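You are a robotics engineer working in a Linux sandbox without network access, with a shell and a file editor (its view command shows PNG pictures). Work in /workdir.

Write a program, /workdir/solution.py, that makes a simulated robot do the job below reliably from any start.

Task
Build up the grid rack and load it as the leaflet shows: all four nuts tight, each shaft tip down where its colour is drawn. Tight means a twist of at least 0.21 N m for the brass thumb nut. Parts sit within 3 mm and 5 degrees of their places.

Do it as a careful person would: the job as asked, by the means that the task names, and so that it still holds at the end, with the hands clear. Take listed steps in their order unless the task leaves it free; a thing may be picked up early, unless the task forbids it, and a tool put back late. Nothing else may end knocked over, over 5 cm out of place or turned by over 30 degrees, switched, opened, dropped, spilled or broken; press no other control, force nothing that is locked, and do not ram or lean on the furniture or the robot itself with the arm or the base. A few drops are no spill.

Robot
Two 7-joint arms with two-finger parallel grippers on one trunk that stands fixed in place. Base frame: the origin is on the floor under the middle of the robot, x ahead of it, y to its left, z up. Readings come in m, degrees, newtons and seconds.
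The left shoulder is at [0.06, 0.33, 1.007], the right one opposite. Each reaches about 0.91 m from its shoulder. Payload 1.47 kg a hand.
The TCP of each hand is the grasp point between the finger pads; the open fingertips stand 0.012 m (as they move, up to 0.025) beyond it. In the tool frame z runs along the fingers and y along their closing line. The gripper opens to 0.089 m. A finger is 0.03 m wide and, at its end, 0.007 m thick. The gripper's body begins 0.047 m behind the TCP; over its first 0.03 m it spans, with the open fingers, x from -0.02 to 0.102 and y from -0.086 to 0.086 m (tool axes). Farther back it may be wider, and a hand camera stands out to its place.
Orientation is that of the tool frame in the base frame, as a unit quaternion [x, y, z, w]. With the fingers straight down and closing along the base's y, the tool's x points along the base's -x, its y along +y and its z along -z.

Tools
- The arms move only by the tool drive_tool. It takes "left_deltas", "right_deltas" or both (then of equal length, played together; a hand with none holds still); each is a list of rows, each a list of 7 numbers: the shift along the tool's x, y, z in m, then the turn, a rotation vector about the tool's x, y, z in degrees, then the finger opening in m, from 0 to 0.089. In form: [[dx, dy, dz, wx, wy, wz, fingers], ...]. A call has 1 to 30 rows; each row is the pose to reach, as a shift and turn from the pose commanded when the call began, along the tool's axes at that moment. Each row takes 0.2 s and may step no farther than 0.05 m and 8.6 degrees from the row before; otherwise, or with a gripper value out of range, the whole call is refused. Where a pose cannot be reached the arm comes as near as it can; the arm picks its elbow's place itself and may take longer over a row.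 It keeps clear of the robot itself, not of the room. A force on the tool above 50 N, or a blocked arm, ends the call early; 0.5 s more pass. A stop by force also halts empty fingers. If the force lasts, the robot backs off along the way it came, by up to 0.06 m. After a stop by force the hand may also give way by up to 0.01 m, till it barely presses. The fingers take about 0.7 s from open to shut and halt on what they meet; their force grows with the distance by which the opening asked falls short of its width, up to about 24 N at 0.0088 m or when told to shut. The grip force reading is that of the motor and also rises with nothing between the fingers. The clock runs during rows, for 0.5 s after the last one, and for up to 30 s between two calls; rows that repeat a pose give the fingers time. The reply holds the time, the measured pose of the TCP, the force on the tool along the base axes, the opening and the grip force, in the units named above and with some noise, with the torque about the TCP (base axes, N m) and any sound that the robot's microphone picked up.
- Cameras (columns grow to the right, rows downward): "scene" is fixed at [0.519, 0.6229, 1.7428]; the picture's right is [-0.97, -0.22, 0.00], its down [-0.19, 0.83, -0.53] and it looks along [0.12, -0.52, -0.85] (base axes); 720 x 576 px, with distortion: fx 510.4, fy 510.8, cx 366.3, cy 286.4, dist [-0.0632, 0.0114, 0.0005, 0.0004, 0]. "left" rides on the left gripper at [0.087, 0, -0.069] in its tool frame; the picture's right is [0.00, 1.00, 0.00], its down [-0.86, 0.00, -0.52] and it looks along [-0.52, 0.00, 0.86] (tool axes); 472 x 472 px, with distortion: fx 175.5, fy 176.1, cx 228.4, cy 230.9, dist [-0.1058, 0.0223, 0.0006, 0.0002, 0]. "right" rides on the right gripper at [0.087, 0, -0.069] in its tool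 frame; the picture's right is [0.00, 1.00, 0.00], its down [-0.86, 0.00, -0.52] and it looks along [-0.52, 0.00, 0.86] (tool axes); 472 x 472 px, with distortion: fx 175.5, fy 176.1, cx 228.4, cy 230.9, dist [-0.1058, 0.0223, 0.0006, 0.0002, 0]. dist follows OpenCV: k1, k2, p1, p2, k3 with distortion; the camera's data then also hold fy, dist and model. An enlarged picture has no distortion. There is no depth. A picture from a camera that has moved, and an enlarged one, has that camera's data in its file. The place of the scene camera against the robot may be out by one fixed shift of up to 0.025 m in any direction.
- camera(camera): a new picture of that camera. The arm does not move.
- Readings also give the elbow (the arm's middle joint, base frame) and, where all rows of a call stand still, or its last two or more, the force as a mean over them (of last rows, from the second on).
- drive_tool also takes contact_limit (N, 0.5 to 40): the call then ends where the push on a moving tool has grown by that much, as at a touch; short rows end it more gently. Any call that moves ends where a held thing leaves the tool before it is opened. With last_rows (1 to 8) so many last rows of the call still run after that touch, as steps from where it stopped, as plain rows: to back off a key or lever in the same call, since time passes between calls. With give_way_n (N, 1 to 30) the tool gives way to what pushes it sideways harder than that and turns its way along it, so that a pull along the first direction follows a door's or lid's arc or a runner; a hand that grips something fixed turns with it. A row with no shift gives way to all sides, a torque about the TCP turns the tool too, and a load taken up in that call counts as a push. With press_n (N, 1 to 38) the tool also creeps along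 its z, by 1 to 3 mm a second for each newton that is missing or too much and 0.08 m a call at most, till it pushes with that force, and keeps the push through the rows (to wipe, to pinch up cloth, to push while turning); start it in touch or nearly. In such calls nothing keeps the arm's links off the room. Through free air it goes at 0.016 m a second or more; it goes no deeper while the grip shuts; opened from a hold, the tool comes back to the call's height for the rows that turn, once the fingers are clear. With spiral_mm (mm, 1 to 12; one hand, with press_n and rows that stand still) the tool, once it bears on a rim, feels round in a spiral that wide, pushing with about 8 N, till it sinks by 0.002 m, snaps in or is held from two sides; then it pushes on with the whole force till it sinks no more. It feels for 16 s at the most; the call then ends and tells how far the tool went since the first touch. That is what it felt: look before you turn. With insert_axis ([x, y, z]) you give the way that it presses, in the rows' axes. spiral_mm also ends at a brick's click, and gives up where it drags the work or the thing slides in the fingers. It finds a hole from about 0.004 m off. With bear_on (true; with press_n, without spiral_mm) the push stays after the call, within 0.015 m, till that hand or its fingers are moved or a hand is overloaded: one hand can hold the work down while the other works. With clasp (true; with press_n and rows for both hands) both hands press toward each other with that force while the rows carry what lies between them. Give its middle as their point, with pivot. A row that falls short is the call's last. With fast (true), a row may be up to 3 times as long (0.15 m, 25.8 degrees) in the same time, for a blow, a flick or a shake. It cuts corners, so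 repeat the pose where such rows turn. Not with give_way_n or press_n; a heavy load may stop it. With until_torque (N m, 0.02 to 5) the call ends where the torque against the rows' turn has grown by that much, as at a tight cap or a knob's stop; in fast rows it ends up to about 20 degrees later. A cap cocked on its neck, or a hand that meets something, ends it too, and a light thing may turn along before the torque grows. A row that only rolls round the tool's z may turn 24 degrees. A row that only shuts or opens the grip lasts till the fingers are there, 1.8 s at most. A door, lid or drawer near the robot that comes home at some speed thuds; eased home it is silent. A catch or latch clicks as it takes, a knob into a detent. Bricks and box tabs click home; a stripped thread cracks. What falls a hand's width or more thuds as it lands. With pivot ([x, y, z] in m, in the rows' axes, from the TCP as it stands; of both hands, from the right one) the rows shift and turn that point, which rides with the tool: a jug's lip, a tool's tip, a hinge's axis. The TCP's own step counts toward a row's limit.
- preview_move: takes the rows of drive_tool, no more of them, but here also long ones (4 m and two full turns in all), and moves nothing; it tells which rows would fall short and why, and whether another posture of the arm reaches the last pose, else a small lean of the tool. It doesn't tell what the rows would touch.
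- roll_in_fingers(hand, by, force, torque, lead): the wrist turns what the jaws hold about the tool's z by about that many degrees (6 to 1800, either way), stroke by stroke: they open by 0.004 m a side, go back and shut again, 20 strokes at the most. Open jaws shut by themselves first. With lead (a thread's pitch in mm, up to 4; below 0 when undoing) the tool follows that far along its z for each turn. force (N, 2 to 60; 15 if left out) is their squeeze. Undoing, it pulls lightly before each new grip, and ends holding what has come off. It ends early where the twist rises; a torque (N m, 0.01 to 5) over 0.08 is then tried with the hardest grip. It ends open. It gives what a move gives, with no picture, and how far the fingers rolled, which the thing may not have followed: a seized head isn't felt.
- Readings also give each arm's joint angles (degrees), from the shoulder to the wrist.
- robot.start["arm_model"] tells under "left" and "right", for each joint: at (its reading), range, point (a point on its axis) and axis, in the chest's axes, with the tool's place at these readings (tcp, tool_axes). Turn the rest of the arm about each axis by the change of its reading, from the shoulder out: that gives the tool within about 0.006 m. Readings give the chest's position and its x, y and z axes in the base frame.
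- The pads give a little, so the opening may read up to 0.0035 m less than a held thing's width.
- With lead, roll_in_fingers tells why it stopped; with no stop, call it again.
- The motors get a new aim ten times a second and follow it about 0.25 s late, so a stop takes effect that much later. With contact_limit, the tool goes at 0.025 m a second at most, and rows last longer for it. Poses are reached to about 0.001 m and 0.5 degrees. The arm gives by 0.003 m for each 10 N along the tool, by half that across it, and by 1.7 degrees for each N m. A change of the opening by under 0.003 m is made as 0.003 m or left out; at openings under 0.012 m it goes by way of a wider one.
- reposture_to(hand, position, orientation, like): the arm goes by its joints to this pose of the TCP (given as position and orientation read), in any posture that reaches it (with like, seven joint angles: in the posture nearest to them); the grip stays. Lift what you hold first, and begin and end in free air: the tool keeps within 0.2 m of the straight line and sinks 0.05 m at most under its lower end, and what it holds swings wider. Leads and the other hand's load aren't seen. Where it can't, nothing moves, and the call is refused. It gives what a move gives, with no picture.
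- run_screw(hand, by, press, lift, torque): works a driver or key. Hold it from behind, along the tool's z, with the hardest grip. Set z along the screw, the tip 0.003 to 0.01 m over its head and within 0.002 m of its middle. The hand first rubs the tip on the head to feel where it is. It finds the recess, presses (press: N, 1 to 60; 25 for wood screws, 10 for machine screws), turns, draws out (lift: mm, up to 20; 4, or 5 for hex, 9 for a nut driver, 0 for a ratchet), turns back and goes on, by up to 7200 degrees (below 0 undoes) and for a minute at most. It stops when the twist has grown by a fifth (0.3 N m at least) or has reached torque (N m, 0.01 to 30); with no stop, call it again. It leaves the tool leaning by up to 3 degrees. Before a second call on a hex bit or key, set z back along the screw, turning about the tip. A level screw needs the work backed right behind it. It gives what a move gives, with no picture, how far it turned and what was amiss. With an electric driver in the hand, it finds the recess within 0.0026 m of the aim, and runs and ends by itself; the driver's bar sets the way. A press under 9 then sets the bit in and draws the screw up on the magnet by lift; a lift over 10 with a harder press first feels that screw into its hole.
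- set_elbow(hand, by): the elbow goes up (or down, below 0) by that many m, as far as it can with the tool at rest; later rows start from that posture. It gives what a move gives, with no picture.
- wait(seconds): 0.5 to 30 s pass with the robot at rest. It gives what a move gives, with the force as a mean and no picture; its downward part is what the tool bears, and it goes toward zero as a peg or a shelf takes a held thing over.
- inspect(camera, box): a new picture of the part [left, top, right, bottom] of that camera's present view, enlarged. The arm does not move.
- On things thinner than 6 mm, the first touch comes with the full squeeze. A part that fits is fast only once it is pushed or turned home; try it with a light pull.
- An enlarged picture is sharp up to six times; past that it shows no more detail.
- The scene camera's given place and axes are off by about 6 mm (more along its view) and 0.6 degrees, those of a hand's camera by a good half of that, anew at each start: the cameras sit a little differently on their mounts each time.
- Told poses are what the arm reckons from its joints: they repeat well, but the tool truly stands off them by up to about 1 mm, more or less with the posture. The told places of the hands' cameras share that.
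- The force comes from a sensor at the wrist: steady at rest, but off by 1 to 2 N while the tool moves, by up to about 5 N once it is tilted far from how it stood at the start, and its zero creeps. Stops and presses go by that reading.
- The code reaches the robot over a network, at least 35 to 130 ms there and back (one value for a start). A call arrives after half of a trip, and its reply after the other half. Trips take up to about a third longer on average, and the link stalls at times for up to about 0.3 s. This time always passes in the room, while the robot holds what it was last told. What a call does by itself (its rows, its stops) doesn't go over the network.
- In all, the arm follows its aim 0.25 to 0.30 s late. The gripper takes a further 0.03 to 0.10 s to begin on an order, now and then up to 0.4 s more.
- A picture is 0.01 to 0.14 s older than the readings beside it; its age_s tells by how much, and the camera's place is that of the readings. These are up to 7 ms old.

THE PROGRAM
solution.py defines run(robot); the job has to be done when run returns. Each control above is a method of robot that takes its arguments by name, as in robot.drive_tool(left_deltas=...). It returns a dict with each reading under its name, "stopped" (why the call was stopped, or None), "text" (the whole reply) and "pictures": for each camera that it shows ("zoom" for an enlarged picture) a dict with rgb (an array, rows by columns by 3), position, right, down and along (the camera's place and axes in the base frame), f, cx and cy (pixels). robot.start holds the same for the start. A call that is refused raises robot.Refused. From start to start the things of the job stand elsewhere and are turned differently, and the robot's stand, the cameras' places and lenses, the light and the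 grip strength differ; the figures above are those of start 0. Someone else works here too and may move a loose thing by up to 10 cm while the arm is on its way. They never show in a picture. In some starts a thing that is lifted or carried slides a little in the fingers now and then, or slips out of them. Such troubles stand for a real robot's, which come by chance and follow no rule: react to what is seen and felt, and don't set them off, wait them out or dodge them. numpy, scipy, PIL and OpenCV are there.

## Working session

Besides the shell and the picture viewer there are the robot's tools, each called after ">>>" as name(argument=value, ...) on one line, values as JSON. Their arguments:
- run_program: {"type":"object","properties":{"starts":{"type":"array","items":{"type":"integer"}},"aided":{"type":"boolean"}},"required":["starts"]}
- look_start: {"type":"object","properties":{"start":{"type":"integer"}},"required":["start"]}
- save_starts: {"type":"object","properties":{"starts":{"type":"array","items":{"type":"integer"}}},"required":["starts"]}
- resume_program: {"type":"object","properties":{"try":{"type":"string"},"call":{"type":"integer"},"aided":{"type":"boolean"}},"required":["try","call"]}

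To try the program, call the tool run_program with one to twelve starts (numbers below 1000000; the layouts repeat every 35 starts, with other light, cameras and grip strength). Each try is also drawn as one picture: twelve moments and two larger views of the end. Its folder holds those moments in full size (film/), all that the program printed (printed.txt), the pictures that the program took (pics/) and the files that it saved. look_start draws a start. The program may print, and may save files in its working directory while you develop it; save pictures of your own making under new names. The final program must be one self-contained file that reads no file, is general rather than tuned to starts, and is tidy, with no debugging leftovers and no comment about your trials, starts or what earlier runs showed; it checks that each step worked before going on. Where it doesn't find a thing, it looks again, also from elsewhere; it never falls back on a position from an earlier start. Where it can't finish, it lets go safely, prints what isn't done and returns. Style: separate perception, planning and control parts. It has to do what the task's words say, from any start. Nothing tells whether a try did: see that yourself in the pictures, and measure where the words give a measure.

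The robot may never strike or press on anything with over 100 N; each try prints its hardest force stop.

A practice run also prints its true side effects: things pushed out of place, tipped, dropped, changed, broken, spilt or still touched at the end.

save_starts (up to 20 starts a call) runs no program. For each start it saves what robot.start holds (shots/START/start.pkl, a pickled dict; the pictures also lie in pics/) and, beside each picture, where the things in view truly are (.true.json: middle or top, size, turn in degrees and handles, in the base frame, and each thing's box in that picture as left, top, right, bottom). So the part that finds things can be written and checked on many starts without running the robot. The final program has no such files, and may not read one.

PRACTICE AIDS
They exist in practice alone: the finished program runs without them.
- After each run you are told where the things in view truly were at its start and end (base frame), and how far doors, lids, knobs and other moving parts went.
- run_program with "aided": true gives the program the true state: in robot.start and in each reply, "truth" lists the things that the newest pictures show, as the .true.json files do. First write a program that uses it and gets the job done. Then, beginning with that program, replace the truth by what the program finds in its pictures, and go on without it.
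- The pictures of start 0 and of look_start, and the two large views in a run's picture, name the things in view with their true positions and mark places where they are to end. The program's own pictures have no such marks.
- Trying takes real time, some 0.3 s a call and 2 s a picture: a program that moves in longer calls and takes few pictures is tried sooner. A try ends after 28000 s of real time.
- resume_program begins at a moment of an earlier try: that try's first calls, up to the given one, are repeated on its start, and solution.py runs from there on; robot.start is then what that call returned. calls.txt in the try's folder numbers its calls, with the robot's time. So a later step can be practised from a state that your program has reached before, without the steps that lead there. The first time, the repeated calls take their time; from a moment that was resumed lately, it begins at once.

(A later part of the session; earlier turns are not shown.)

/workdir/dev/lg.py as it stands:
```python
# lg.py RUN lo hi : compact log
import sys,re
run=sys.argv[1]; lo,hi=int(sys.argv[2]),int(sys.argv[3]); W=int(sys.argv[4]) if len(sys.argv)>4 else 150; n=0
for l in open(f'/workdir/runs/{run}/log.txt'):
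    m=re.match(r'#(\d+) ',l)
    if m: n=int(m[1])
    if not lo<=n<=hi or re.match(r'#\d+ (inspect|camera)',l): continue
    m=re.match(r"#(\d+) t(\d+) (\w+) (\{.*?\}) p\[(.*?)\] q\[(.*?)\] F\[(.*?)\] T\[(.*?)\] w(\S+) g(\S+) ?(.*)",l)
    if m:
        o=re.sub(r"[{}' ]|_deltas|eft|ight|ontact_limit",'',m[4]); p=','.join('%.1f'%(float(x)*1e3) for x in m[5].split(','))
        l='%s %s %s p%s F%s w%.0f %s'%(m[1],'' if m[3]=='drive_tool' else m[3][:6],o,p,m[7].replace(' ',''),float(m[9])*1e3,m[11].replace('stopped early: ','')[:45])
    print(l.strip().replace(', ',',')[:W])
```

```bash
cd /workdir; for s in 25 27 33 26; do r=038_start$s; a=$(awk '/^#/{n=substr($1,2)} /== install \[grid/{print n; exit}' runs/$r/log.txt); echo "--- $s $a"; python dev/lg.py $r $((a+8)) $((a+34)) 130 | grep -v "^>> plate_pitch" | head -42; done
```

```text
--- 25 127
135  l:1 p729.2,410.0,768.6 F1.1,0.5,-0.1 w52
136  l:7 p729.3,410.3,797.5 F-0.2,0.0,-9.0 w52
>> fit_plate  -> P([728.1,408.3,793.9] z[0.003,0.009,1.0]) 0.1s
138  l:29 p700.2,131.3,939.9 F-0.4,0.0,-9.1 w52
>> locate [[793.1,-39.7,905.9]] -> None 0.0s
>> locate [[645.1,-40.1,905.9]] -> None 0.0s
>> fit_plate  -> P([698.7,129.5,936.0] z[-0.002,0.002,1.0]) 0.1s
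142  l:8 p719.6,81.7,921.9 F-0.2,-0.3,-9.2 w52
>> fit_plate  -> P([718.1,79.7,918.2] z[0.001,-0.0,1.0]) 0.1s
144  l:4 p719.9,81.4,917.9 F-0.3,0.0,-9.1 w52
145  l:4 p719.9,82.0,916.8 F-0.4,0.0,-9.2 w52
146  l:4 p719.3,81.6,917.7 F-0.5,-0.3,-9.1 w52
147  l:7,c:4.0 p720.5,82.0,903.9 F0.2,-0.1,-9.1 w52
148  l:8,c:8.0 p720.1,81.4,893.4 F-0.5,-0.4,-2.4 w52
149  l:1 p719.9,81.3,894.2 F-0.2,0.0,0.0 w75
150  l:7 p719.8,93.7,943.0 F-0.3,-0.2,-0.1 w75
151  l:1 p719.8,93.7,943.0 F-0.1,-0.2,-0.2 w56
152  l:14 p719.2,79.0,968.1 F-0.2,-0.1,-0.2 w56
>> fit_plate  -> P([719.5,79.6,889.9] z[0.006,0.003,1.0]) 0.1s
>> arrived  -> True 0.2s
== install [nut [0.074 -0.119 0.124] method]
>> arrived  -> False 0.0s
>> arrived  -> False 0.0s
>> workable  -> [G(right P([558.9,-30.5,771.1] z[0.612,0.354,-0.707]) sp15.0 m10.7) [P([558.9,-30.5,816.1] z[0.612,0.354,-0.707]) 
== pick [nut[566.2,-26.3,747.4] ax[0.0,0.0,1.0] G(right P([558.9,-30.5,771.1] z[0.612,0.354,-0.707]) sp15.0 m10.7)]
154  l:19 p379.1,469.9,1115.9 F-0.4,-0.2,0.1 w56
155  r:1 p380.4,-470.4,1116.5 F-0.3,0.1,0.0 w37
156  r:4 p380.4,-470.4,1116.5 F-0.2,0.3,-0.1 w37
157 repost hand:r p558.8,-30.2,1080.3 F-0.5,0.3,0.1 w37
158  r:11 p559.4,-30.2,816.0 F-0.7,0.4,-0.1 w37
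>> refit [nut[566.2,-26.3,747.4] ax[0.0,0.0,1.0]] -> nut[566.6,-26.2,747.4] ax[0.0,0.0,1.0] 0.1s
160  r:4 p559.5,-30.1,816.3 F-0.7,-0.1,-0.3 w37
161  r:10,c:4.0 p559.8,-30.7,770.8 F-0.6,0.1,-0.1 w37
--- 27 125
133  l:8,c:4.0 p729.7,410.9,768.6 F-0.9,0.2,-0.4 w76
134  l:1 p730.2,411.5,767.9 F-1.0,0.1,-0.6 w52
135  l:7 p729.6,411.0,797.4 F-1.2,0.0,-9.6 w52
>> fit_plate  -> P([728.7,408.9,794.8] z[0.007,0.005,1.0]) 0.1s
137  l:28 p697.5,132.8,938.6 F-1.1,0.2,-9.5 w52
>> locate [[793.4,-38.9,906.2]] -> None 0.0s
>> locate [[645.4,-39.1,906.2]] -> [644.3,-41.9,906.2] 0.0s
>> fit_plate  -> P([696.5,130.6,936.0] z[-0.006,-0.0,1.0]) 0.1s
141  l:8 p718.5,80.7,920.2 F-0.8,0.3,-9.8 w52
>> fit_plate  -> P([717.4,78.6,917.7] z[-0.002,0.003,1.0]) 0.0s
143  l:4 p719.3,82.5,916.4 F-0.8,0.3,-9.6 w52
144  l:4 p718.5,81.3,917.4 F-0.9,0.3,-9.6 w52
145  l:4 p718.7,81.1,915.9 F-0.6,0.6,-9.8 w52
146  l:7,c:4.0 p719.0,81.7,904.0 F-0.7,0.2,-9.6 w52
147  l:8,c:8.0 p719.5,82.1,893.1 F0.0,0.4,-4.4 w52
148  l:1 p719.4,82.2,893.9 F-0.9,0.2,-0.4 w75
149  l:7 p719.7,94.5,943.6 F-0.9,0.6,-0.6 w75
150  l:1 p719.7,94.5,943.5 F-0.7,0.4,-0.7 w56
151  l:15 p719.2,80.5,968.0 F-1.8,0.4,0.3 w56
>> fit_plate  -> P([718.6,80.3,890.3] z[-0.001,-0.003,1.0]) 0.1s
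>> arrived  -> True 0.3s
== install [nut [0.074 -0.119 0.124] method]
>> arrived  -> False 0.0s
>> arrived  -> False 0.0s
>> workable  -> [G(right P([525.3,-116.6,771.4] z[0.664,0.242,-0.707]) sp12.9 m10.8) [P([525.3,-116.6,816.4] z[0.664,0.242,-0.707]
== pick [nut[533.2,-113.7,747.7] ax[0.0,0.0,1.0] G(right P([525.3,-116.6,771.4] z[0.664,0.242,-0.707]) sp12.9 m10.8)]
153  l:19 p381.2,471.2,1115.9 F0.0,-0.2,1.1 w56
154  r:1 p380.7,-470.2,1118.2 F0.0,0.2,0.7 w37
155  r:4 p380.7,-470.2,1118.2 F0.1,0.1,0.7 w37
156 repost hand:r p525.5,-116.8,1080.9 F0.0,0.0,1.4 w37
157  r:11 p525.7,-116.0,815.3 F0.1,0.4,0.6 w37
>> refit [nut[533.2,-113.7,747.7] ax[0.0,0.0,1.0]] -> nut[534.4,-114.4,747.7] ax[0.0,0.0,1.0] 0.0s
159  r:9,c:4.0 p527.1,-116.7,771.7 F-0.3,0.2,0.6 w37
--- 33 175
183  l:1 p779.3,360.0,771.7 F-0.7,1.2,1.6 w51
184  l:7 p779.0,360.4,800.9 F-0.2,0.0,-8.8 w51
>> fit_plate  -> P([780.7,357.8,793.9] z[0.015,0.002,1.0]) 0.1s
186  l:29 p746.4,80.4,947.1 F-0.2,-0.3,-9.0 w51
>> locate [[843.9,-90.1,905.7]] -> [846.2,-92.0,905.7] 0.0s
>> locate [[695.9,-90.1,905.7]] -> None 0.0s
>> fit_plate  -> P([748.2,77.5,939.6] z[-0.054,0.006,0.999]) 0.1s
190  l:8 p769.7,29.8,929.1 F0.2,-0.3,-8.8 w51
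>> fit_plate  -> P([772.0,26.9,922.0] z[-0.051,-0.003,0.999]) 0.1s
192  l:4 p768.2,29.2,925.9 F-0.2,0.0,-8.8 w51
193  l:4 p768.6,29.1,924.5 F-0.1,-0.1,-8.8 w51
194  l:4 p768.6,29.5,924.1 F-0.1,0.1,-8.8 w51
195  l:11,c:4.0 p768.5,30.3,915.9 F-0.3,1.5,-9.0 w51 stopped in row 6 (left hand): CONTACT
196  l:5 p767.8,28.9,925.3 F0.0,0.0,-8.9 w51
197  l:4 p770.3,30.4,924.7 F0.0,-0.2,-8.7 w51
198  l:4 p770.1,28.6,924.9 F0.0,-0.1,-8.9 w51
199  l:4 p770.2,30.0,924.8 F0.2,0.0,-8.6 w51
200  l:11,c:4.0 p768.7,30.1,919.5 F-3.1,1.5,-9.2 w50 stopped in row 4 (left hand): CONTACT
201  l:5 p770.0,29.5,926.5 F-0.3,-0.3,-8.5 w50
202  l:4 p767.0,28.9,924.7 F0.2,-0.1,-8.5 w50
203  l:11,c:4.0 p766.7,30.2,921.2 F0.0,0.9,-7.7 w50 stopped in row 5 (left hand): CONTACT
204  l:9,c:4.0 p767.8,29.6,919.8 F0.3,1.1,-8.9 w50 stopped in row 3 (left hand): CONTACT
205  l:8,c:4.0 p767.3,29.6,918.8 F0.1,1.2,-9.1 w50 stopped in row 3 (left hand): CONTACT
206  l:5 p766.7,29.2,925.0 F0.1,-0.2,-9.1 w50
207  l:4 p770.1,30.9,924.5 F-0.2,-0.1,-8.9 w50
208  l:4 p768.9,30.7,924.8 F0.0,-0.2,-8.8 w50
209  l:11,c:4.0 p768.7,30.3,904.1 F-1.6,0.0,-8.5 w50
--- 26 117
>> fit_plate  -> P([780.4,410.1,794.6] z[0.013,0.004,1.0]) 0.1s
126  l:28 p749.0,130.9,946.1 F-0.3,0.4,-8.4 w51
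>> locate [[843.3,-39.3,905.5]] -> [846.0,-41.6,905.5] 0.0s
>> locate [[695.3,-39.2,905.5]] -> None 0.0s
>> fit_plate  -> P([750.2,129.9,939.9] z[-0.056,-0.0,0.998]) 0.1s
130  l:8 p771.3,80.3,926.0 F-0.4,0.2,-8.5 w51
>> fit_plate  -> P([772.3,79.6,919.9] z[-0.034,0.003,0.999]) 0.1s
132  l:4 p771.0,79.6,922.0 F-0.2,0.5,-7.9 w51
133  l:10,c:4.0 p769.6,79.6,917.7 F-3.9,0.6,-9.4 w51 stopped in row 4 (left hand): CONTACT
134  l:4 p771.1,79.8,923.5 F-0.5,0.4,-8.5 w51
135  l:4 p772.4,80.0,921.9 F-0.4,0.2,-8.2 w51
136  l:10,c:4.0 p770.9,80.4,917.7 F-3.5,1.8,-7.9 w50 stopped in row 4 (left hand): CONTACT
137  l:4 p771.4,80.6,919.7 F-8.8,2.8,-9.7 w50
138  l:4 p769.0,79.3,923.3 F-4.4,1.1,-9.1 w50
139  l:4 p769.0,79.4,923.5 F-4.4,0.5,-8.1 w50
140  l:4 p769.8,80.0,921.9 F-4.0,0.5,-7.4 w50
141  l:10,c:4.0 p769.2,79.9,919.1 F-3.2,0.9,-8.2 w50 stopped in row 3 (left hand): CONTACT
142  l:8,c:4.0 p769.2,79.8,918.7 F-3.0,0.9,-8.1 w50 stopped in row 2 (left hand): CONTACT
143  l:8,c:4.0 p769.7,80.2,917.9 F-4.0,1.2,-8.7 w50 stopped in row 2 (left hand): CONTACT
144  l:4 p769.9,80.2,919.3 F-8.7,3.8,-10.2 w50
145  l:4 p770.2,80.6,921.8 F-13.0,3.4,-10.6 w50
146  l:4 p770.6,80.7,921.4 F-18.6,4.0,-9.1 w50
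147  l:4 p771.1,80.8,922.2 F-22.7,5.0,-9.0 w51
>> fit_plate  -> P([771.8,80.0,915.2] z[0.001,0.079,0.997]) 0.1s
149  l:9 p770.5,79.6,925.3 F-16.9,3.9,-10.7 w51
!! install the grid plate did not go in
== install [grid plate [0 0 0.109] method]
>> fit_plate  -> P([771.1,80.0,918.0] z[0.01,0.097,0.995]) 0.1s
151  l:6 p743.4,100.3,952.6 F-7.7,-2.1,-4.1 w20 stopped in row 5 (left hand): the held thing
!! install the grid plate slipped out of the fingers
```

```bash
cd /workdir; ls -lt dev | head -30; ls -lt runs | head -30; grep -l "bench.pkl" dev/*.py
```

```text
total 149728
-rw-r--r-- 1 agent agent      1372 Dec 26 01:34 t41.py
-rw-r--r-- 1 agent agent      1477 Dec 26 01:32 t40.py
-rw-r--r-- 1 agent agent      2069 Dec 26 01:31 acc2.py
-rw-r--r-- 1 agent agent      2029 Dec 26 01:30 acc.py
-rw-r--r-- 1 agent agent       196 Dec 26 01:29 vw.py
-rw-r--r-- 1 agent agent      5276 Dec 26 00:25 mock.py
-rw-r--r-- 1 agent agent      4096 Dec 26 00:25 y.py
-rw-r--r-- 1 agent agent      1610 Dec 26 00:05 x10.py
-rw-r--r-- 1 agent agent       728 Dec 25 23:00 t33.py
-rw-r--r-- 1 agent agent      1137 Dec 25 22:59 t35.py
-rw-r--r-- 1 agent agent      1051 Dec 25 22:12 tq.py
-rw-r--r-- 1 agent agent      2568 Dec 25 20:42 dbg.py
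-rw-r--r-- 1 agent agent      1344 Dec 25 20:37 t34.py
-rw-r--r-- 1 agent agent       531 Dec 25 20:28 t32.py
-rw-r--r-- 1 agent agent       542 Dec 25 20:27 dg.py
-rw-r--r-- 1 agent agent      4237 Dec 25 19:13 z.py
-rw-r--r-- 1 agent agent      1165 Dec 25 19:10 t31.py
-rw-r--r-- 1 agent agent      1696 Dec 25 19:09 t30.py
-rw-r--r-- 1 agent agent       398 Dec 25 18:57 zd.py
-rw-r--r-- 1 agent agent       474 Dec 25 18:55 t27.py
-rw-r--r-- 1 agent agent       850 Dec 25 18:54 t28.py
-rw-r--r-- 1 agent agent      3184 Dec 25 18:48 t26.py
-rw-r--r-- 1 agent agent      2362 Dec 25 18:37 t24.py
-rw-r--r-- 1 agent agent       767 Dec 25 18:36 t25.py
-rw-r--r-- 1 agent agent       938 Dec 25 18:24 t23.py
-rw-r--r-- 1 agent agent       792 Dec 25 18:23 t22.py
-rw-r--r-- 1 agent agent       785 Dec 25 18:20 lg.py
-rw-r--r-- 1 agent agent       823 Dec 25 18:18 t21.py
-rw-r--r-- 1 agent agent       628 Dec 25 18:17 tr.py
total 444
drwxr-xr-x 4 agent agent 4096 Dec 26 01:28 038_start26
drwxr-xr-x 4 agent agent 4096 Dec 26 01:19 038_start34
drwxr-xr-x 4 agent agent 4096 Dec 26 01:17 038_start28
drwxr-xr-x 4 agent agent 4096 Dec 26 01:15 038_start24
drwxr-xr-x 4 agent agent 4096 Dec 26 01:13 038_start23
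drwxr-xr-x 4 agent agent 4096 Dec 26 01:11 038_start29
drwxr-xr-x 4 agent agent 4096 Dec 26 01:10 038_start25
drwxr-xr-x 4 agent agent 4096 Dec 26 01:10 038_start30
drwxr-xr-x 4 agent agent 4096 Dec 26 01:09 038_start27
drwxr-xr-x 4 agent agent 4096 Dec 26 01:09 038_start32
drwxr-xr-x 4 agent agent 4096 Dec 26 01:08 038_start33
drwxr-xr-x 4 agent agent 4096 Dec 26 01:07 038_start31
drwxr-xr-x 4 agent agent 4096 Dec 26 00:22 037_start21
drwxr-xr-x 4 agent agent 4096 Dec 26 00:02 036_start20
drwxr-xr-x 4 agent agent 4096 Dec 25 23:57 036_start22
drwxr-xr-x 4 agent agent 4096 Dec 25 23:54 036_start21
drwxr-xr-x 4 agent agent 4096 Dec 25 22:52 035_start155
drwxr-xr-x 4 agent agent 4096 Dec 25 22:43 034_start155
drwxr-xr-x 3 agent agent 4096 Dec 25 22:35 033_start155
drwxr-xr-x 4 agent agent 4096 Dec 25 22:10 032_start193
drwxr-xr-x 4 agent agent 4096 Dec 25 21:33 032_start148
drwxr-xr-x 4 agent agent 4096 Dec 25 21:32 032_start159
drwxr-xr-x 4 agent agent 4096 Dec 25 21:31 032_start152
drwxr-xr-x 4 agent agent 4096 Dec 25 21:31 032_start144
drwxr-xr-x 4 agent agent 4096 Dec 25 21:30 032_start149
drwxr-xr-x 4 agent agent 4096 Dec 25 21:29 032_start141
drwxr-xr-x 4 agent agent 4096 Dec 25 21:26 032_start145
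drwxr-xr-x 4 agent agent 4096 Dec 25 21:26 032_start155
drwxr-xr-x 4 agent agent 4096 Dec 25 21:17 032_start158
dev/t21.py
dev/tk.py
dev/y.py
dev/z.py
```

```bash
cd /workdir; cat dev/x10.py; cat dev/tk.py; cat dev/vw.py; cat dev/acc.py; cat dev/t41.py; ls runs/038_start34; tail -60 runs/038_start34/log.txt | cut -c1-170
```

```text
def run(robot):
    R=Log(robot); R.sd='right'; link=Link(R); h=Hand(link,'right',Bench(upright([.72,.13,.78],0)))
    foot=np.array([.7946,.0125,.7796+DECK_HEIGHT+.003]); yaw,tilt,half=24.97,40,35; F0=np.array([-0.05,-0.88,0.18])
    pose=lambda s: tool_at(foot,yaw+s,tilt,nut_pads(tilt))
    now=lambda: wrapped(heading(h.aim.R[:,0])-yaw)
    def sweep(e,w,per=8): s=now(); return [(pose(x),w) for x in np.linspace(s,e,int(abs(e-s)/per)+2)[1:]]
    def tw(): return (h.reading('ft_torque')+np.cross(h.pose.p-foot,h.reading('ft_force')-F0)+.17*np.cross(h.pose.R[:,2],F0))[2]
    def Y():
        r=R.camera(camera='right'); return int(min([t for t in r['truth'] if 'nut' in t['name']],key=lambda t:np.linalg.norm(np.array(t['centre'])-foot))['yaw'])
    def regrip(e=half): h.drive([(h.aim,.037),*sweep(e,.037),(pose(e),0.0)])
    def steps(tag,d,pic):
        regrip(); o=[]
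        for k,s in enumerate(np.arange(half-d,-half,-d)):
            h.drive([(pose(s),0.0)]); o.append('%d'%round(tw()*100)+(':%d'%Y() if k%pic==pic-1 else ''))
        print(tag,' '.join(o),'Y',Y())
    def strokes(tag,n,per,**k):
        o=[]
        for _ in range(n): regrip(); h.drive(sweep(-half,0.0,per),**k); o.append('%d:%d'%(round(tw()*100),Y()))
        print(tag,' '.join(o))
    def loosen(d):
        regrip(-half); h.drive(sweep(-half+d,0.0)); print('loose',Y())
    h.grip=0.0; print('Y',Y())
    steps('a',3,2); steps('b',3,2); steps('c',4,99)
    strokes('norm',5,8); strokes('fast',5,24,fast=True)
    loosen(60); strokes('fast',5,24,fast=True)
    loosen(60); strokes('norm',5,8)
    loosen(60); steps('g',2,2)
import pickle,time,json,os,glob
from PIL import Image
exec(''.join(open(f).read() for f in sorted(glob.glob('/workdir/src/[a-c]_*.py'))))
np.set_printoptions(precision=4, suppress=True, linewidth=160)
st=pickle.load(open('/workdir/shots/0/start.pkl','rb'))
A={s:ArmModel(st,s) for s in SIDES}
table=[slab(upright([1,0,0.74],0),(2,2),-0.1,0)]
NOB=np.zeros((0,4))
def shot_truth(n):
    seen={}
    for f in glob.glob(f'/workdir/shots/{n}/pics/*true*'):
        T=json.load(open(f)); T=T if isinstance(T,list) else T['things']
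        for t in T: seen[(t['name'],tuple(t['centre']))]=t
    return list(seen.values())
def true_rack(n):
    p=[t for t in shot_truth(n%35) if 'plate' in t['name']][0]['centre']; return upright([p[0]-.01,p[1]-.33,.78],0)
def load(f,mount=None):
    d=pickle.load(open(f if f.endswith('pkl') else f+'.pkl','rb')); v=View.__new__(View); v.__dict__.update(d); v.rgb=v.rgb.astype(np.float32); v.told=Pose(*v.told); v.pose=Pose(*v.pose)
    if mount is not None: v.pose=nudged(v.told,mount)
    return v
S20=[0,1,4,5,8,9,12,15,18,19]
def v20(n,name):
    d=f'/workdir/runs/020_start{n}/'
    def ld(k,m=None):
        v=load(d+k,m); v.centre=v.centre-.5; return v
    side=name.split('_')[0]; f=d+side+'_cal2.pkl'
    if name=='scene': return ld(name)
    if not os.path.exists(f): pickle.dump(calibrate([ld(f'{side}_c{k}') for k in range(6)],true_rack(n))[0],open(f,'wb'))
    return ld(name,pickle.load(open(f,'rb')))
def truth20(n,w): return [t for t in pickle.load(open(f'/workdir/runs/020_start{n}/truth.pkl','rb')) if w in t['name']]
def draw(v,pts,name,k=2):
    im=cv2.resize(v.rgb.clip(0,255).astype(np.uint8),None,fx=k,fy=k,interpolation=cv2.INTER_CUBIC)
    for p in v.project(pts): cv2.circle(im,tuple(int(round(x)) for x in np.clip((p+.5)*k-.5,-99,9999)),1,(0,255,0),-1)
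    Image.fromarray(im).save('/workdir/pics/'+name+'.png')
def views(run):
    out={}
    with open(f'/workdir/runs/{run}/views.pkl','rb') as f:
        while True:
            try: n,d=pickle.load(f)
            except EOFError: return out
            out[n]=d
def mkview(d):
    v=View.__new__(View); v.__dict__.update(d); v.rgb=cv2.imdecode(d['rgb'],1).astype(np.float32); v.told=Pose(*v.told); v.pose=Pose(*v.pose); v.tool=Pose(*v.tool); return v
def rect(v,c,half,step,name,grid=.02):
    im,pts=v.from_above(np.array(c,float),half,step); im=np.clip(np.nan_to_num(im)**.75*4.2,0,255).astype(np.uint8)[::-1,::-1].copy(); pts=pts[::-1,::-1]
    for ax,vals in((0,pts[:,0,0]),(1,pts[0,:,1])):
        for g in np.arange(np.ceil(vals.min()/grid)*grid,vals.max(),grid):
            k=int(np.abs(vals-g).argmin())
            if ax==0: im[k,::6]=(255,255,0); cv2.putText(im,'%d'%round(g*1e3),(0,k),0,.35,(255,255,0))
            else: im[::6,k]=(255,255,0); cv2.putText(im,'%d'%round(g*1e3),(k,10),0,.35,(255,255,0))
    Image.fromarray(im).save('/workdir/pics/'+name+'.png')
KINDS={k.name:k for k in (PLATE,SPACER,NUT,*SHAFTS.values())}
def truth_part(t):
    n=t['name']; c=np.array(t['centre'],float)
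    if 'plate' in n: return Part(PLATE,upright(c+UP*.0015,t['yaw']+90))
    k=SPACER if 'spacer' in n else NUT if 'nut' in n else SHAFTS[n.split()[0]]
    ax=UP if t['tilt']<1 else level(t['yaw'])*np.sin(np.radians(t['tilt']))+UP*np.cos(np.radians(t['tilt']))
    return Part(k,pointing(c+ax*k.length/2,ax))
def true_bench(n):
    b=Bench(true_rack(n)); b.loose=apart([truth_part(t) for t in shot_truth(n) if 'plate' not in t['name']])+[truth_part(t) for t in shot_truth(n) if 'plate' in t['name']][:1]; b.enter_holders()
    b.fixtures['leaflet']=[slab(Pose(b.at(.30,-.09,.095),rotation([0,1,0],-60)),LEAFLET_HALF,-.01,.004)]
    return b
def benches(run):
    out={}
    with open(f'/workdir/runs/{run}/bench.pkl','rb') as f:
        while True:
            try: n,d=pickle.load(f)
            except EOFError: return out
            b=Bench(Pose(*d['rack'])); P=lambda L:[Part(KINDS[k],Pose(*p)) for k,p in L]
            b.loose,b.built,b.lost=P(d['loose']),P(d['built']),P(d['lost']); b.fixtures={k:[Solid(Pose(*f_),h) for f_,h in v] for k,v in d['fix'].items()}; b.joints=d['joints']; out[n]=b
M=list(A.values())
def tsph(op,held=None):
    s=[finger_spheres(op),hand_spheres(op)]
    return np.vstack(s+[part_spheres(held)] if held else s)
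import re
_c={}
def balanced(run,V,n):
    side=[m[2] for l in open(f'/workdir/runs/{run}/log.txt') for m in [re.match(r"#(\d+) (?:inspect|camera) \{'camera': '(\w+)'",l)] if m and int(m[1])==n][0]
    if (run,side) not in _c:
        ks=[int(m[1]) for l in open(f'/workdir/runs/{run}/log.txt') for m in [re.match(r"#(\d+) inspect \{'camera': '%s'"%side,l)] if m][:6]
        _c[run,side]=colour_cast([mkview(V[k]) for k in ks],true_rack(int(run.split('start')[1])))
    v=mkview(V[n]); v.rgb=(v.rgb/_c[run,side]).astype(np.float32); return v
_v20=v20
def v20(n,name):
    v=_v20(n,name); side=name.split('_')[0]
    if (n,side) not in _c: _c[n,side]=colour_cast([_v20(n,f'{side}_c{k}') for k in range(6)],true_rack(n))
    v.rgb=(v.rgb/_c[n,side]).astype(np.float32); return v
import pickle,cv2,numpy as np
def views(run):
    f=open(f'/workdir/runs/{run}/views.pkl','rb'); o={}
    while 1:
        try: n,d=pickle.load(f)
        except EOFError: return o
        o[n]=d
import re,numpy as np
T={23:((.72,.08),(720,80),[761,1,763,79,762,159,679,1,679,80,678,160]),
24:((.77,.03),(771,30),[812,-49,810,29,811,108,727,-48,730,30,727,108]),
25:((.72,.08),(720,81),[762,1,762,80,762,159,679,1,679,81,680,159]),
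27:((.72,.08),(719,81),[761,1,762,79,761,159,680,2,680,80,680,159]),
28:((.72,-.02),(721,-20),[762,-99,762,-21,760,60,677,-98,677,-19,679,59]),
29:((.77,-.02),(771,-21),[812,-98,811,-21,812,58,730,-98,730,-20,728,61]),
30:((.72,.08),(720,81),[763,0,762,79,762,160,679,1,679,81,680,160]),
31:((.72,.08),(719,80),[762,1,762,81,762,159,679,0,681,78,678,159]),
32:((.72,.13),(721,129),[762,51,761,129,761,210,680,51,679,131,679,210]),
33:((.77,.03),(771,29),[811,-49,810,29,812,109,729,-49,727,30,728,109]),
34:((.77,.08),(770,79),[811,2,815,79,812,158,728,2,729,80,731,158])}
CELLS=np.array([(i*41.3,j*79.2) for i in(1,-1) for j in(-1,0,1)])
num=lambda s:np.array([float(x) for x in re.findall(r'-?\d+\.?\d*',s)])
R=[]
for s,(c,pl,t) in T.items():
    L=open(f'/workdir/runs/038_start{s}/log.txt').read().split('\n'); t=np.array(t,float).reshape(6,2); nom=np.array(c)*1e3+CELLS
    out={}
    for i,l in enumerate(L):
        if l.startswith('== centre_shaft'):
            seat=num(l.split('shaft')[2])[:3]; k=np.linalg.norm(nom-seat[:2],axis=1).argmin(); caps=[]
            for m in L[i+1:]:
                if m.startswith('>> arrived') or m.startswith('=='): break
                if m.startswith('>> find_top'): caps.append(num(m.split('->')[1])[:3])
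            out[k]=(seat,caps[:-1])
    for k,(seat,caps) in out.items():
        e=t[k]-nom[k]; d=caps[-1][:2]-seat[:2]; R.append([*e,*d,*(caps[0][:2]-seat[:2]),len(caps)])
        print(s,k,'true %5.1f %5.1f |%.1f'%(*e,np.hypot(*e)),' gauge %4.1f %4.1f'%tuple(seat[:2]-nom[k]),' res %4.1f %4.1f'%tuple(e-d),' caps',' '.join('(%.1f %.1f z%.1f)'%(*(c[:2]-seat[:2]),c[2]-938) for c in caps),'  <<<' if np.hypot(*e)>1.9 else '')
R=np.array(R); print(R.mean(0).round(2),R.std(0).round(2),(R[:,:2]-R[:,2:4]).mean(0),(R[:,:2]-R[:,2:4]).std(0))
import re,os,numpy as np
s=open('/workdir/dev/acc.py').read(); exec(s[s.index('T={'):s.index('CELLS=')])
num=lambda s:np.array([float(x) for x in re.findall(r'-?\d+\.?\d*',s)])
np.set_printoptions(precision=1,suppress=True,sign=' ',floatmode='fixed')
for st,(c,pl,_) in T.items():
    L=os.popen(f'python /workdir/dev/lg.py 038_start{st} 0 420 200').read().split('\n'); c=np.array(c)*1e3
    i=[k for k,l in enumerate(L) if l.startswith('== install [grid')][0]; j=[k for k,l in enumerate(L) if l.startswith('== install [spacer')][0]
    studs={};tops={};side=None
    for l in L[j:i]:
        m=re.match(r'\d+ +([lr]):',l)
        if m: side=m[1]
        if l.startswith('>> locate') and 'None' not in l: g=num(l); studs[tuple(np.sign(g[:2]-c))]=(g[3:5]-g[:2],side,g[:2])
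        if l.startswith('>> find_top [spacer') and 'None' not in l: g=num(l); tops[tuple(np.sign(g[:2]-c))]=g[3:5]-g[:2]
    cal=np.mean([v[2] for v in studs.values()],0)
    for l in L[i:]:
        m=re.match(r'\d+ +l:\S+ p(\S+) F(\S+)',l)
        if m: tool=num(m[1]); F=num(m[2])
        if l.startswith('>> fit_plate'): off=num(l.split('->')[1])[:3]-tool
        if 'c:8.0' in l: break
    ideal=c+(tool+off)[:2]-pl
    print(st,''.join(v[1] for v in studs.values()),'cal',cal-c,'ideal',ideal-cal,'studs',np.mean([v[0] for v in studs.values()],0),'tops',np.mean(list(tops.values()),0),'F',F[:2])
bench.pkl
calls.txt
film
film.png
log.txt
pics
printed.txt
solution.py
views.pkl
#1363 inspect {'camera': 'left', 'box': [181, 251, 269, 339]}
>> find_top [red shaft [730.0, 159.7, 937.7]] -> [731.4,159.9,938.9] 0.1s
#1364 t2645 drive_tool {'left_deltas': 4} p[0.7327, 0.1589, 0.9664] q[16, 22, -1, 112, 5, -2, -4] F[-0.3, 0.7, 2.1] T[0.02, 0.14, -0.01] w0.0555 g0.1 
#1365 t2647 drive_tool {'left_deltas': 8, 'contact_limit': 5.0} p[0.7324, 0.1579, 0.931] q[15, 26, 0, 113, 5, -7, -5] F[-0.1, 0.6, 2.0] T[0.02, 0.15, -0.02] w0.0555 g0.0 
#1366 t2649 drive_tool {'left_deltas': 1} p[0.7329, 0.1584, 0.9314] q[15, 26, 0, 113, 5, -7, -5] F[0.1, 0.9, 4.2] T[0.0, 0.17, -0.04] w0.0429 g21.3 
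#1367 t2650 drive_tool {'left_deltas': 4} p[0.7328, 0.1583, 0.9314] q[15, 26, 0, 113, 5, -7, -5] F[-0.2, 1.0, -3.9] T[-0.01, 0.23, -0.07] w0.0429 g20.9 
#1368 t2651 drive_tool {'left_deltas': 4} p[0.732, 0.1582, 0.9328] q[15, 26, 0, 113, 5, -7, -5] F[-0.3, 0.8, -6.9] T[-0.01, 0.13, -0.05] w0.0429 g20.7 
#1369 t2653 drive_tool {'left_deltas': 4} p[0.7314, 0.158, 0.9332] q[15, 26, 0, 113, 5, -7, -4] F[-0.2, 0.9, -7.0] T[-0.01, 0.13, -0.05] w0.0429 g20.7 
#1370 t2654 drive_tool {'left_deltas': 2} p[0.7313, 0.1584, 0.9314] q[15, 26, 0, 113, 5, -7, -5] F[-0.2, 0.9, -6.9] T[-0.01, 0.14, -0.05] w0.0429 g21.5 
#1371 t2656 drive_tool {'left_deltas': 1} p[0.7331, 0.158, 0.9318] q[15, 26, 0, 113, 5, -7, -5] F[-0.6, 0.6, 2.1] T[0.02, 0.11, 0.0] w0.0555 g0.0 
#1372 t2658 drive_tool {'left_deltas': 7} p[0.7305, 0.1583, 0.9783] q[16, 21, -2, 112, 5, -1, -4] F[-0.6, 0.6, 1.9] T[0.0, 0.11, -0.01] w0.0555 g0.0 
#1373 t2659 drive_tool {'left_deltas': 4} p[0.7306, 0.1598, 0.969] q[16, 22, -2, 113, 5, -5, -4] F[-0.6, 0.8, 1.7] T[-0.01, 0.08, -0.04] w0.0555 g0.1 
#1374 inspect {'camera': 'left', 'box': [182, 249, 270, 338]}
>> find_top [red shaft [730.0, 159.7, 937.7]] -> [731.5,159.5,938.8] 0.1s
#1375 t2661 drive_tool {'left_deltas': 4} p[0.7306, 0.1584, 0.9655] q[16, 22, -1, 112, 5, -3, -4] F[-0.5, 0.7, 2.3] T[0.01, 0.14, -0.01] w0.0555 g0.0 
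#1376 t2663 drive_tool {'left_deltas': 7, 'contact_limit': 5.0} p[0.7313, 0.1583, 0.9319] q[15, 26, 0, 113, 5, -7, -5] F[-0.5, 0.7, 2.3] T[0.01, 0.13, -0.02] w0.0555 g0.0
#1377 t2664 drive_tool {'left_deltas': 1} p[0.7312, 0.1584, 0.931] q[15, 26, 0, 113, 5, -7, -5] F[-0.5, 0.5, 2.0] T[0.04, 0.12, 0.02] w0.0429 g20.8 
#1378 t2666 drive_tool {'left_deltas': 4} p[0.7312, 0.1584, 0.931] q[15, 26, 0, 113, 5, -6, -5] F[-0.6, 0.4, -4.9] T[0.06, 0.17, 0.01] w0.0429 g21.1 
#1379 t2667 drive_tool {'left_deltas': 4} p[0.7303, 0.1584, 0.9332] q[15, 26, 0, 113, 5, -7, -5] F[-0.5, 0.8, -6.7] T[0.0, 0.15, -0.02] w0.0429 g21.0 
#1380 t2668 drive_tool {'left_deltas': 4} p[0.7301, 0.1589, 0.9337] q[15, 26, 0, 113, 5, -7, -5] F[-0.4, 0.5, -6.7] T[0.01, 0.15, 0.0] w0.0429 g20.6 
#1381 t2670 drive_tool {'left_deltas': 4} p[0.7297, 0.1589, 0.9333] q[14, 25, 1, 113, 5, -7, -5] F[-0.6, 0.7, -6.8] T[0.0, 0.12, -0.01] w0.0429 g20.6 
#1382 t2671 drive_tool {'left_deltas': 2} p[0.7295, 0.1577, 0.9314] q[14, 26, 1, 114, 5, -8, -5] F[-0.3, 0.3, -5.9] T[-0.08, 0.1, -0.02] w0.0429 g20.6 
#1383 t2673 drive_tool {'left_deltas': 1} p[0.7309, 0.1573, 0.9316] q[15, 26, 1, 113, 5, -8, -5] F[-0.3, 0.9, 2.0] T[-0.02, 0.13, -0.06] w0.0555 g0.0 
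#1384 t2675 drive_tool {'left_deltas': 7} p[0.7281, 0.157, 0.9785] q[16, 21, -1, 113, 5, -2, -4] F[-0.3, 0.7, 2.1] T[0.01, 0.14, -0.02] w0.0555 g0.0 
#1385 t2676 drive_tool {'left_deltas': 4} p[0.73, 0.1602, 0.9689] q[15, 22, 0, 114, 5, -5, -5] F[-0.5, 0.8, 1.7] T[-0.01, 0.08, -0.03] w0.0555 g0.0 
#1386 inspect {'camera': 'left', 'box': [182, 249, 271, 337]}
>> find_top [red shaft [730.0, 159.7, 937.7]] -> [731.0,158.6,938.6] 0.1s
#1387 t2678 drive_tool {'left_deltas': 4} p[0.7301, 0.157, 0.966] q[17, 22, -2, 112, 5, -2, -4] F[-0.3, 0.8, 2.0] T[0.0, 0.15, -0.04] w0.0555 g0.0 
#1388 t2680 drive_tool {'left_deltas': 8, 'contact_limit': 5.0} p[0.7293, 0.1578, 0.9304] q[15, 26, 0, 114, 5, -7, -4] F[-0.4, 0.9, 2.0] T[-0.01, 0.13, -0.04] w0.0555 g0.
#1389 t2682 drive_tool {'left_deltas': 1} p[0.7289, 0.158, 0.9304] q[15, 26, 0, 114, 5, -8, -4] F[-0.5, 0.9, 2.1] T[0.01, 0.14, -0.02] w0.0433 g20.7 
#1390 t2683 drive_tool {'left_deltas': 4} p[0.729, 0.158, 0.9304] q[15, 26, 0, 114, 5, -7, -4] F[-0.6, 0.6, -2.5] T[0.03, 0.19, -0.01] w0.0433 g20.5 
#1391 t2684 drive_tool {'left_deltas': 4} p[0.7281, 0.1595, 0.9331] q[15, 25, 0, 114, 5, -7, -4] F[-0.3, 0.8, -7.0] T[0.0, 0.12, -0.05] w0.0433 g21.1 
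#1392 t2686 drive_tool {'left_deltas': 4} p[0.7283, 0.1587, 0.9323] q[15, 25, 0, 114, 5, -7, -5] F[-0.3, 0.6, -7.3] T[0.01, 0.11, -0.03] w0.0433 g21.4 
#1393 t2687 drive_tool {'left_deltas': 4} p[0.7273, 0.159, 0.9334] q[16, 25, -1, 114, 5, -7, -4] F[-0.1, 0.7, -7.1] T[0.0, 0.16, -0.04] w0.0433 g20.8 
#1394 t2688 drive_tool {'left_deltas': 2} p[0.728, 0.159, 0.9315] q[13, 25, 2, 114, 5, -8, -5] F[-0.3, 1.2, -6.9] T[-0.02, 0.18, -0.06] w0.0433 g21.1 
#1395 t2690 drive_tool {'left_deltas': 1} p[0.7277, 0.1591, 0.9321] q[13, 25, 2, 114, 5, -8, -5] F[-0.4, 0.9, 1.8] T[-0.02, 0.11, -0.04] w0.0555 g0.0 
#1396 t2692 drive_tool {'left_deltas': 7} p[0.7276, 0.1594, 0.9786] q[14, 20, 1, 113, 5, -1, -4] F[-0.4, 1.0, 1.8] T[-0.03, 0.12, -0.06] w0.0555 g0.1 
#1397 t2693 drive_tool {'left_deltas': 4} p[0.7303, 0.1599, 0.9687] q[16, 22, -1, 113, 4, -5, -3] F[-0.2, 1.1, 1.8] T[-0.04, 0.12, -0.07] w0.0555 g0.0 
#1398 inspect {'camera': 'left', 'box': [182, 249, 270, 338]}
>> find_top [red shaft [730.0, 159.7, 937.7]] -> [730.6,159.1,938.7] 0.1s
#1399 inspect {'camera': 'left', 'box': [185, 253, 269, 337]}
>> find_top [red shaft [729.7, 159.4, 937.7]] -> [730.6,159.1,938.7] 0.1s
>> arrived  -> True 0.2s
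== review []
#1400 t2695 drive_tool {'left_deltas': 1} p[0.7303, 0.1599, 0.9689] q[16, 22, -1, 113, 4, -5, -3] F[-0.3, 1.2, 2.0] T[-0.04, 0.14, -0.08] w0.0888 g0.1 
#1401 t2697 drive_tool {'left_deltas': 8} p[0.6973, 0.1054, 1.0628] q[22, 24, -3, 76, 1, 60, 0] F[-0.6, 0.9, 1.7] T[-0.07, -0.04, 0.01] w0.0888 g0.1 
#1402 inspect {'camera': 'left', 'box': [110, 71, 342, 303]}
#1403 inspect {'camera': 'left', 'box': [246, 98, 305, 157]}
>> find_top [red shaft [812.6, 1.1, 937.7]] -> [811.0,2.9,937.7] 0.1s
#1404 inspect {'camera': 'left', 'box': [185, 120, 244, 179]}
>> find_top [blue shaft [812.5, 80.5, 937.7]] -> [813.0,79.0,937.7] 0.1s
#1405 inspect {'camera': 'left', 'box': [125, 143, 184, 202]}
>> find_top [blue shaft [812.5, 159.8, 937.7]] -> [812.8,157.3,937.7] 0.1s
#1406 inspect {'camera': 'left', 'box': [266, 163, 325, 222]}
>> find_top [red shaft [730.1, 1.0, 937.7]] -> [728.8,0.9,937.7] 0.1s
#1407 inspect {'camera': 'left', 'box': [207, 184, 266, 243]}
>> find_top [blue shaft [730.0, 80.4, 937.7]] -> [729.8,79.8,937.7] 0.1s
#1408 inspect {'camera': 'left', 'box': [150, 204, 209, 263]}
>> find_top [red shaft [730.0, 159.7, 937.7]] -> [730.7,159.0,937.7] 0.1s
#1409 t2702 drive_tool {'left_deltas': 17} p[0.3813, 0.4717, 1.1156] q[3, -39, -18, 129, -14, 74, 9] F[-0.2, 0.9, 1.5] T[-0.13, -0.02, 0.01] w0.0888 g0.1 
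```

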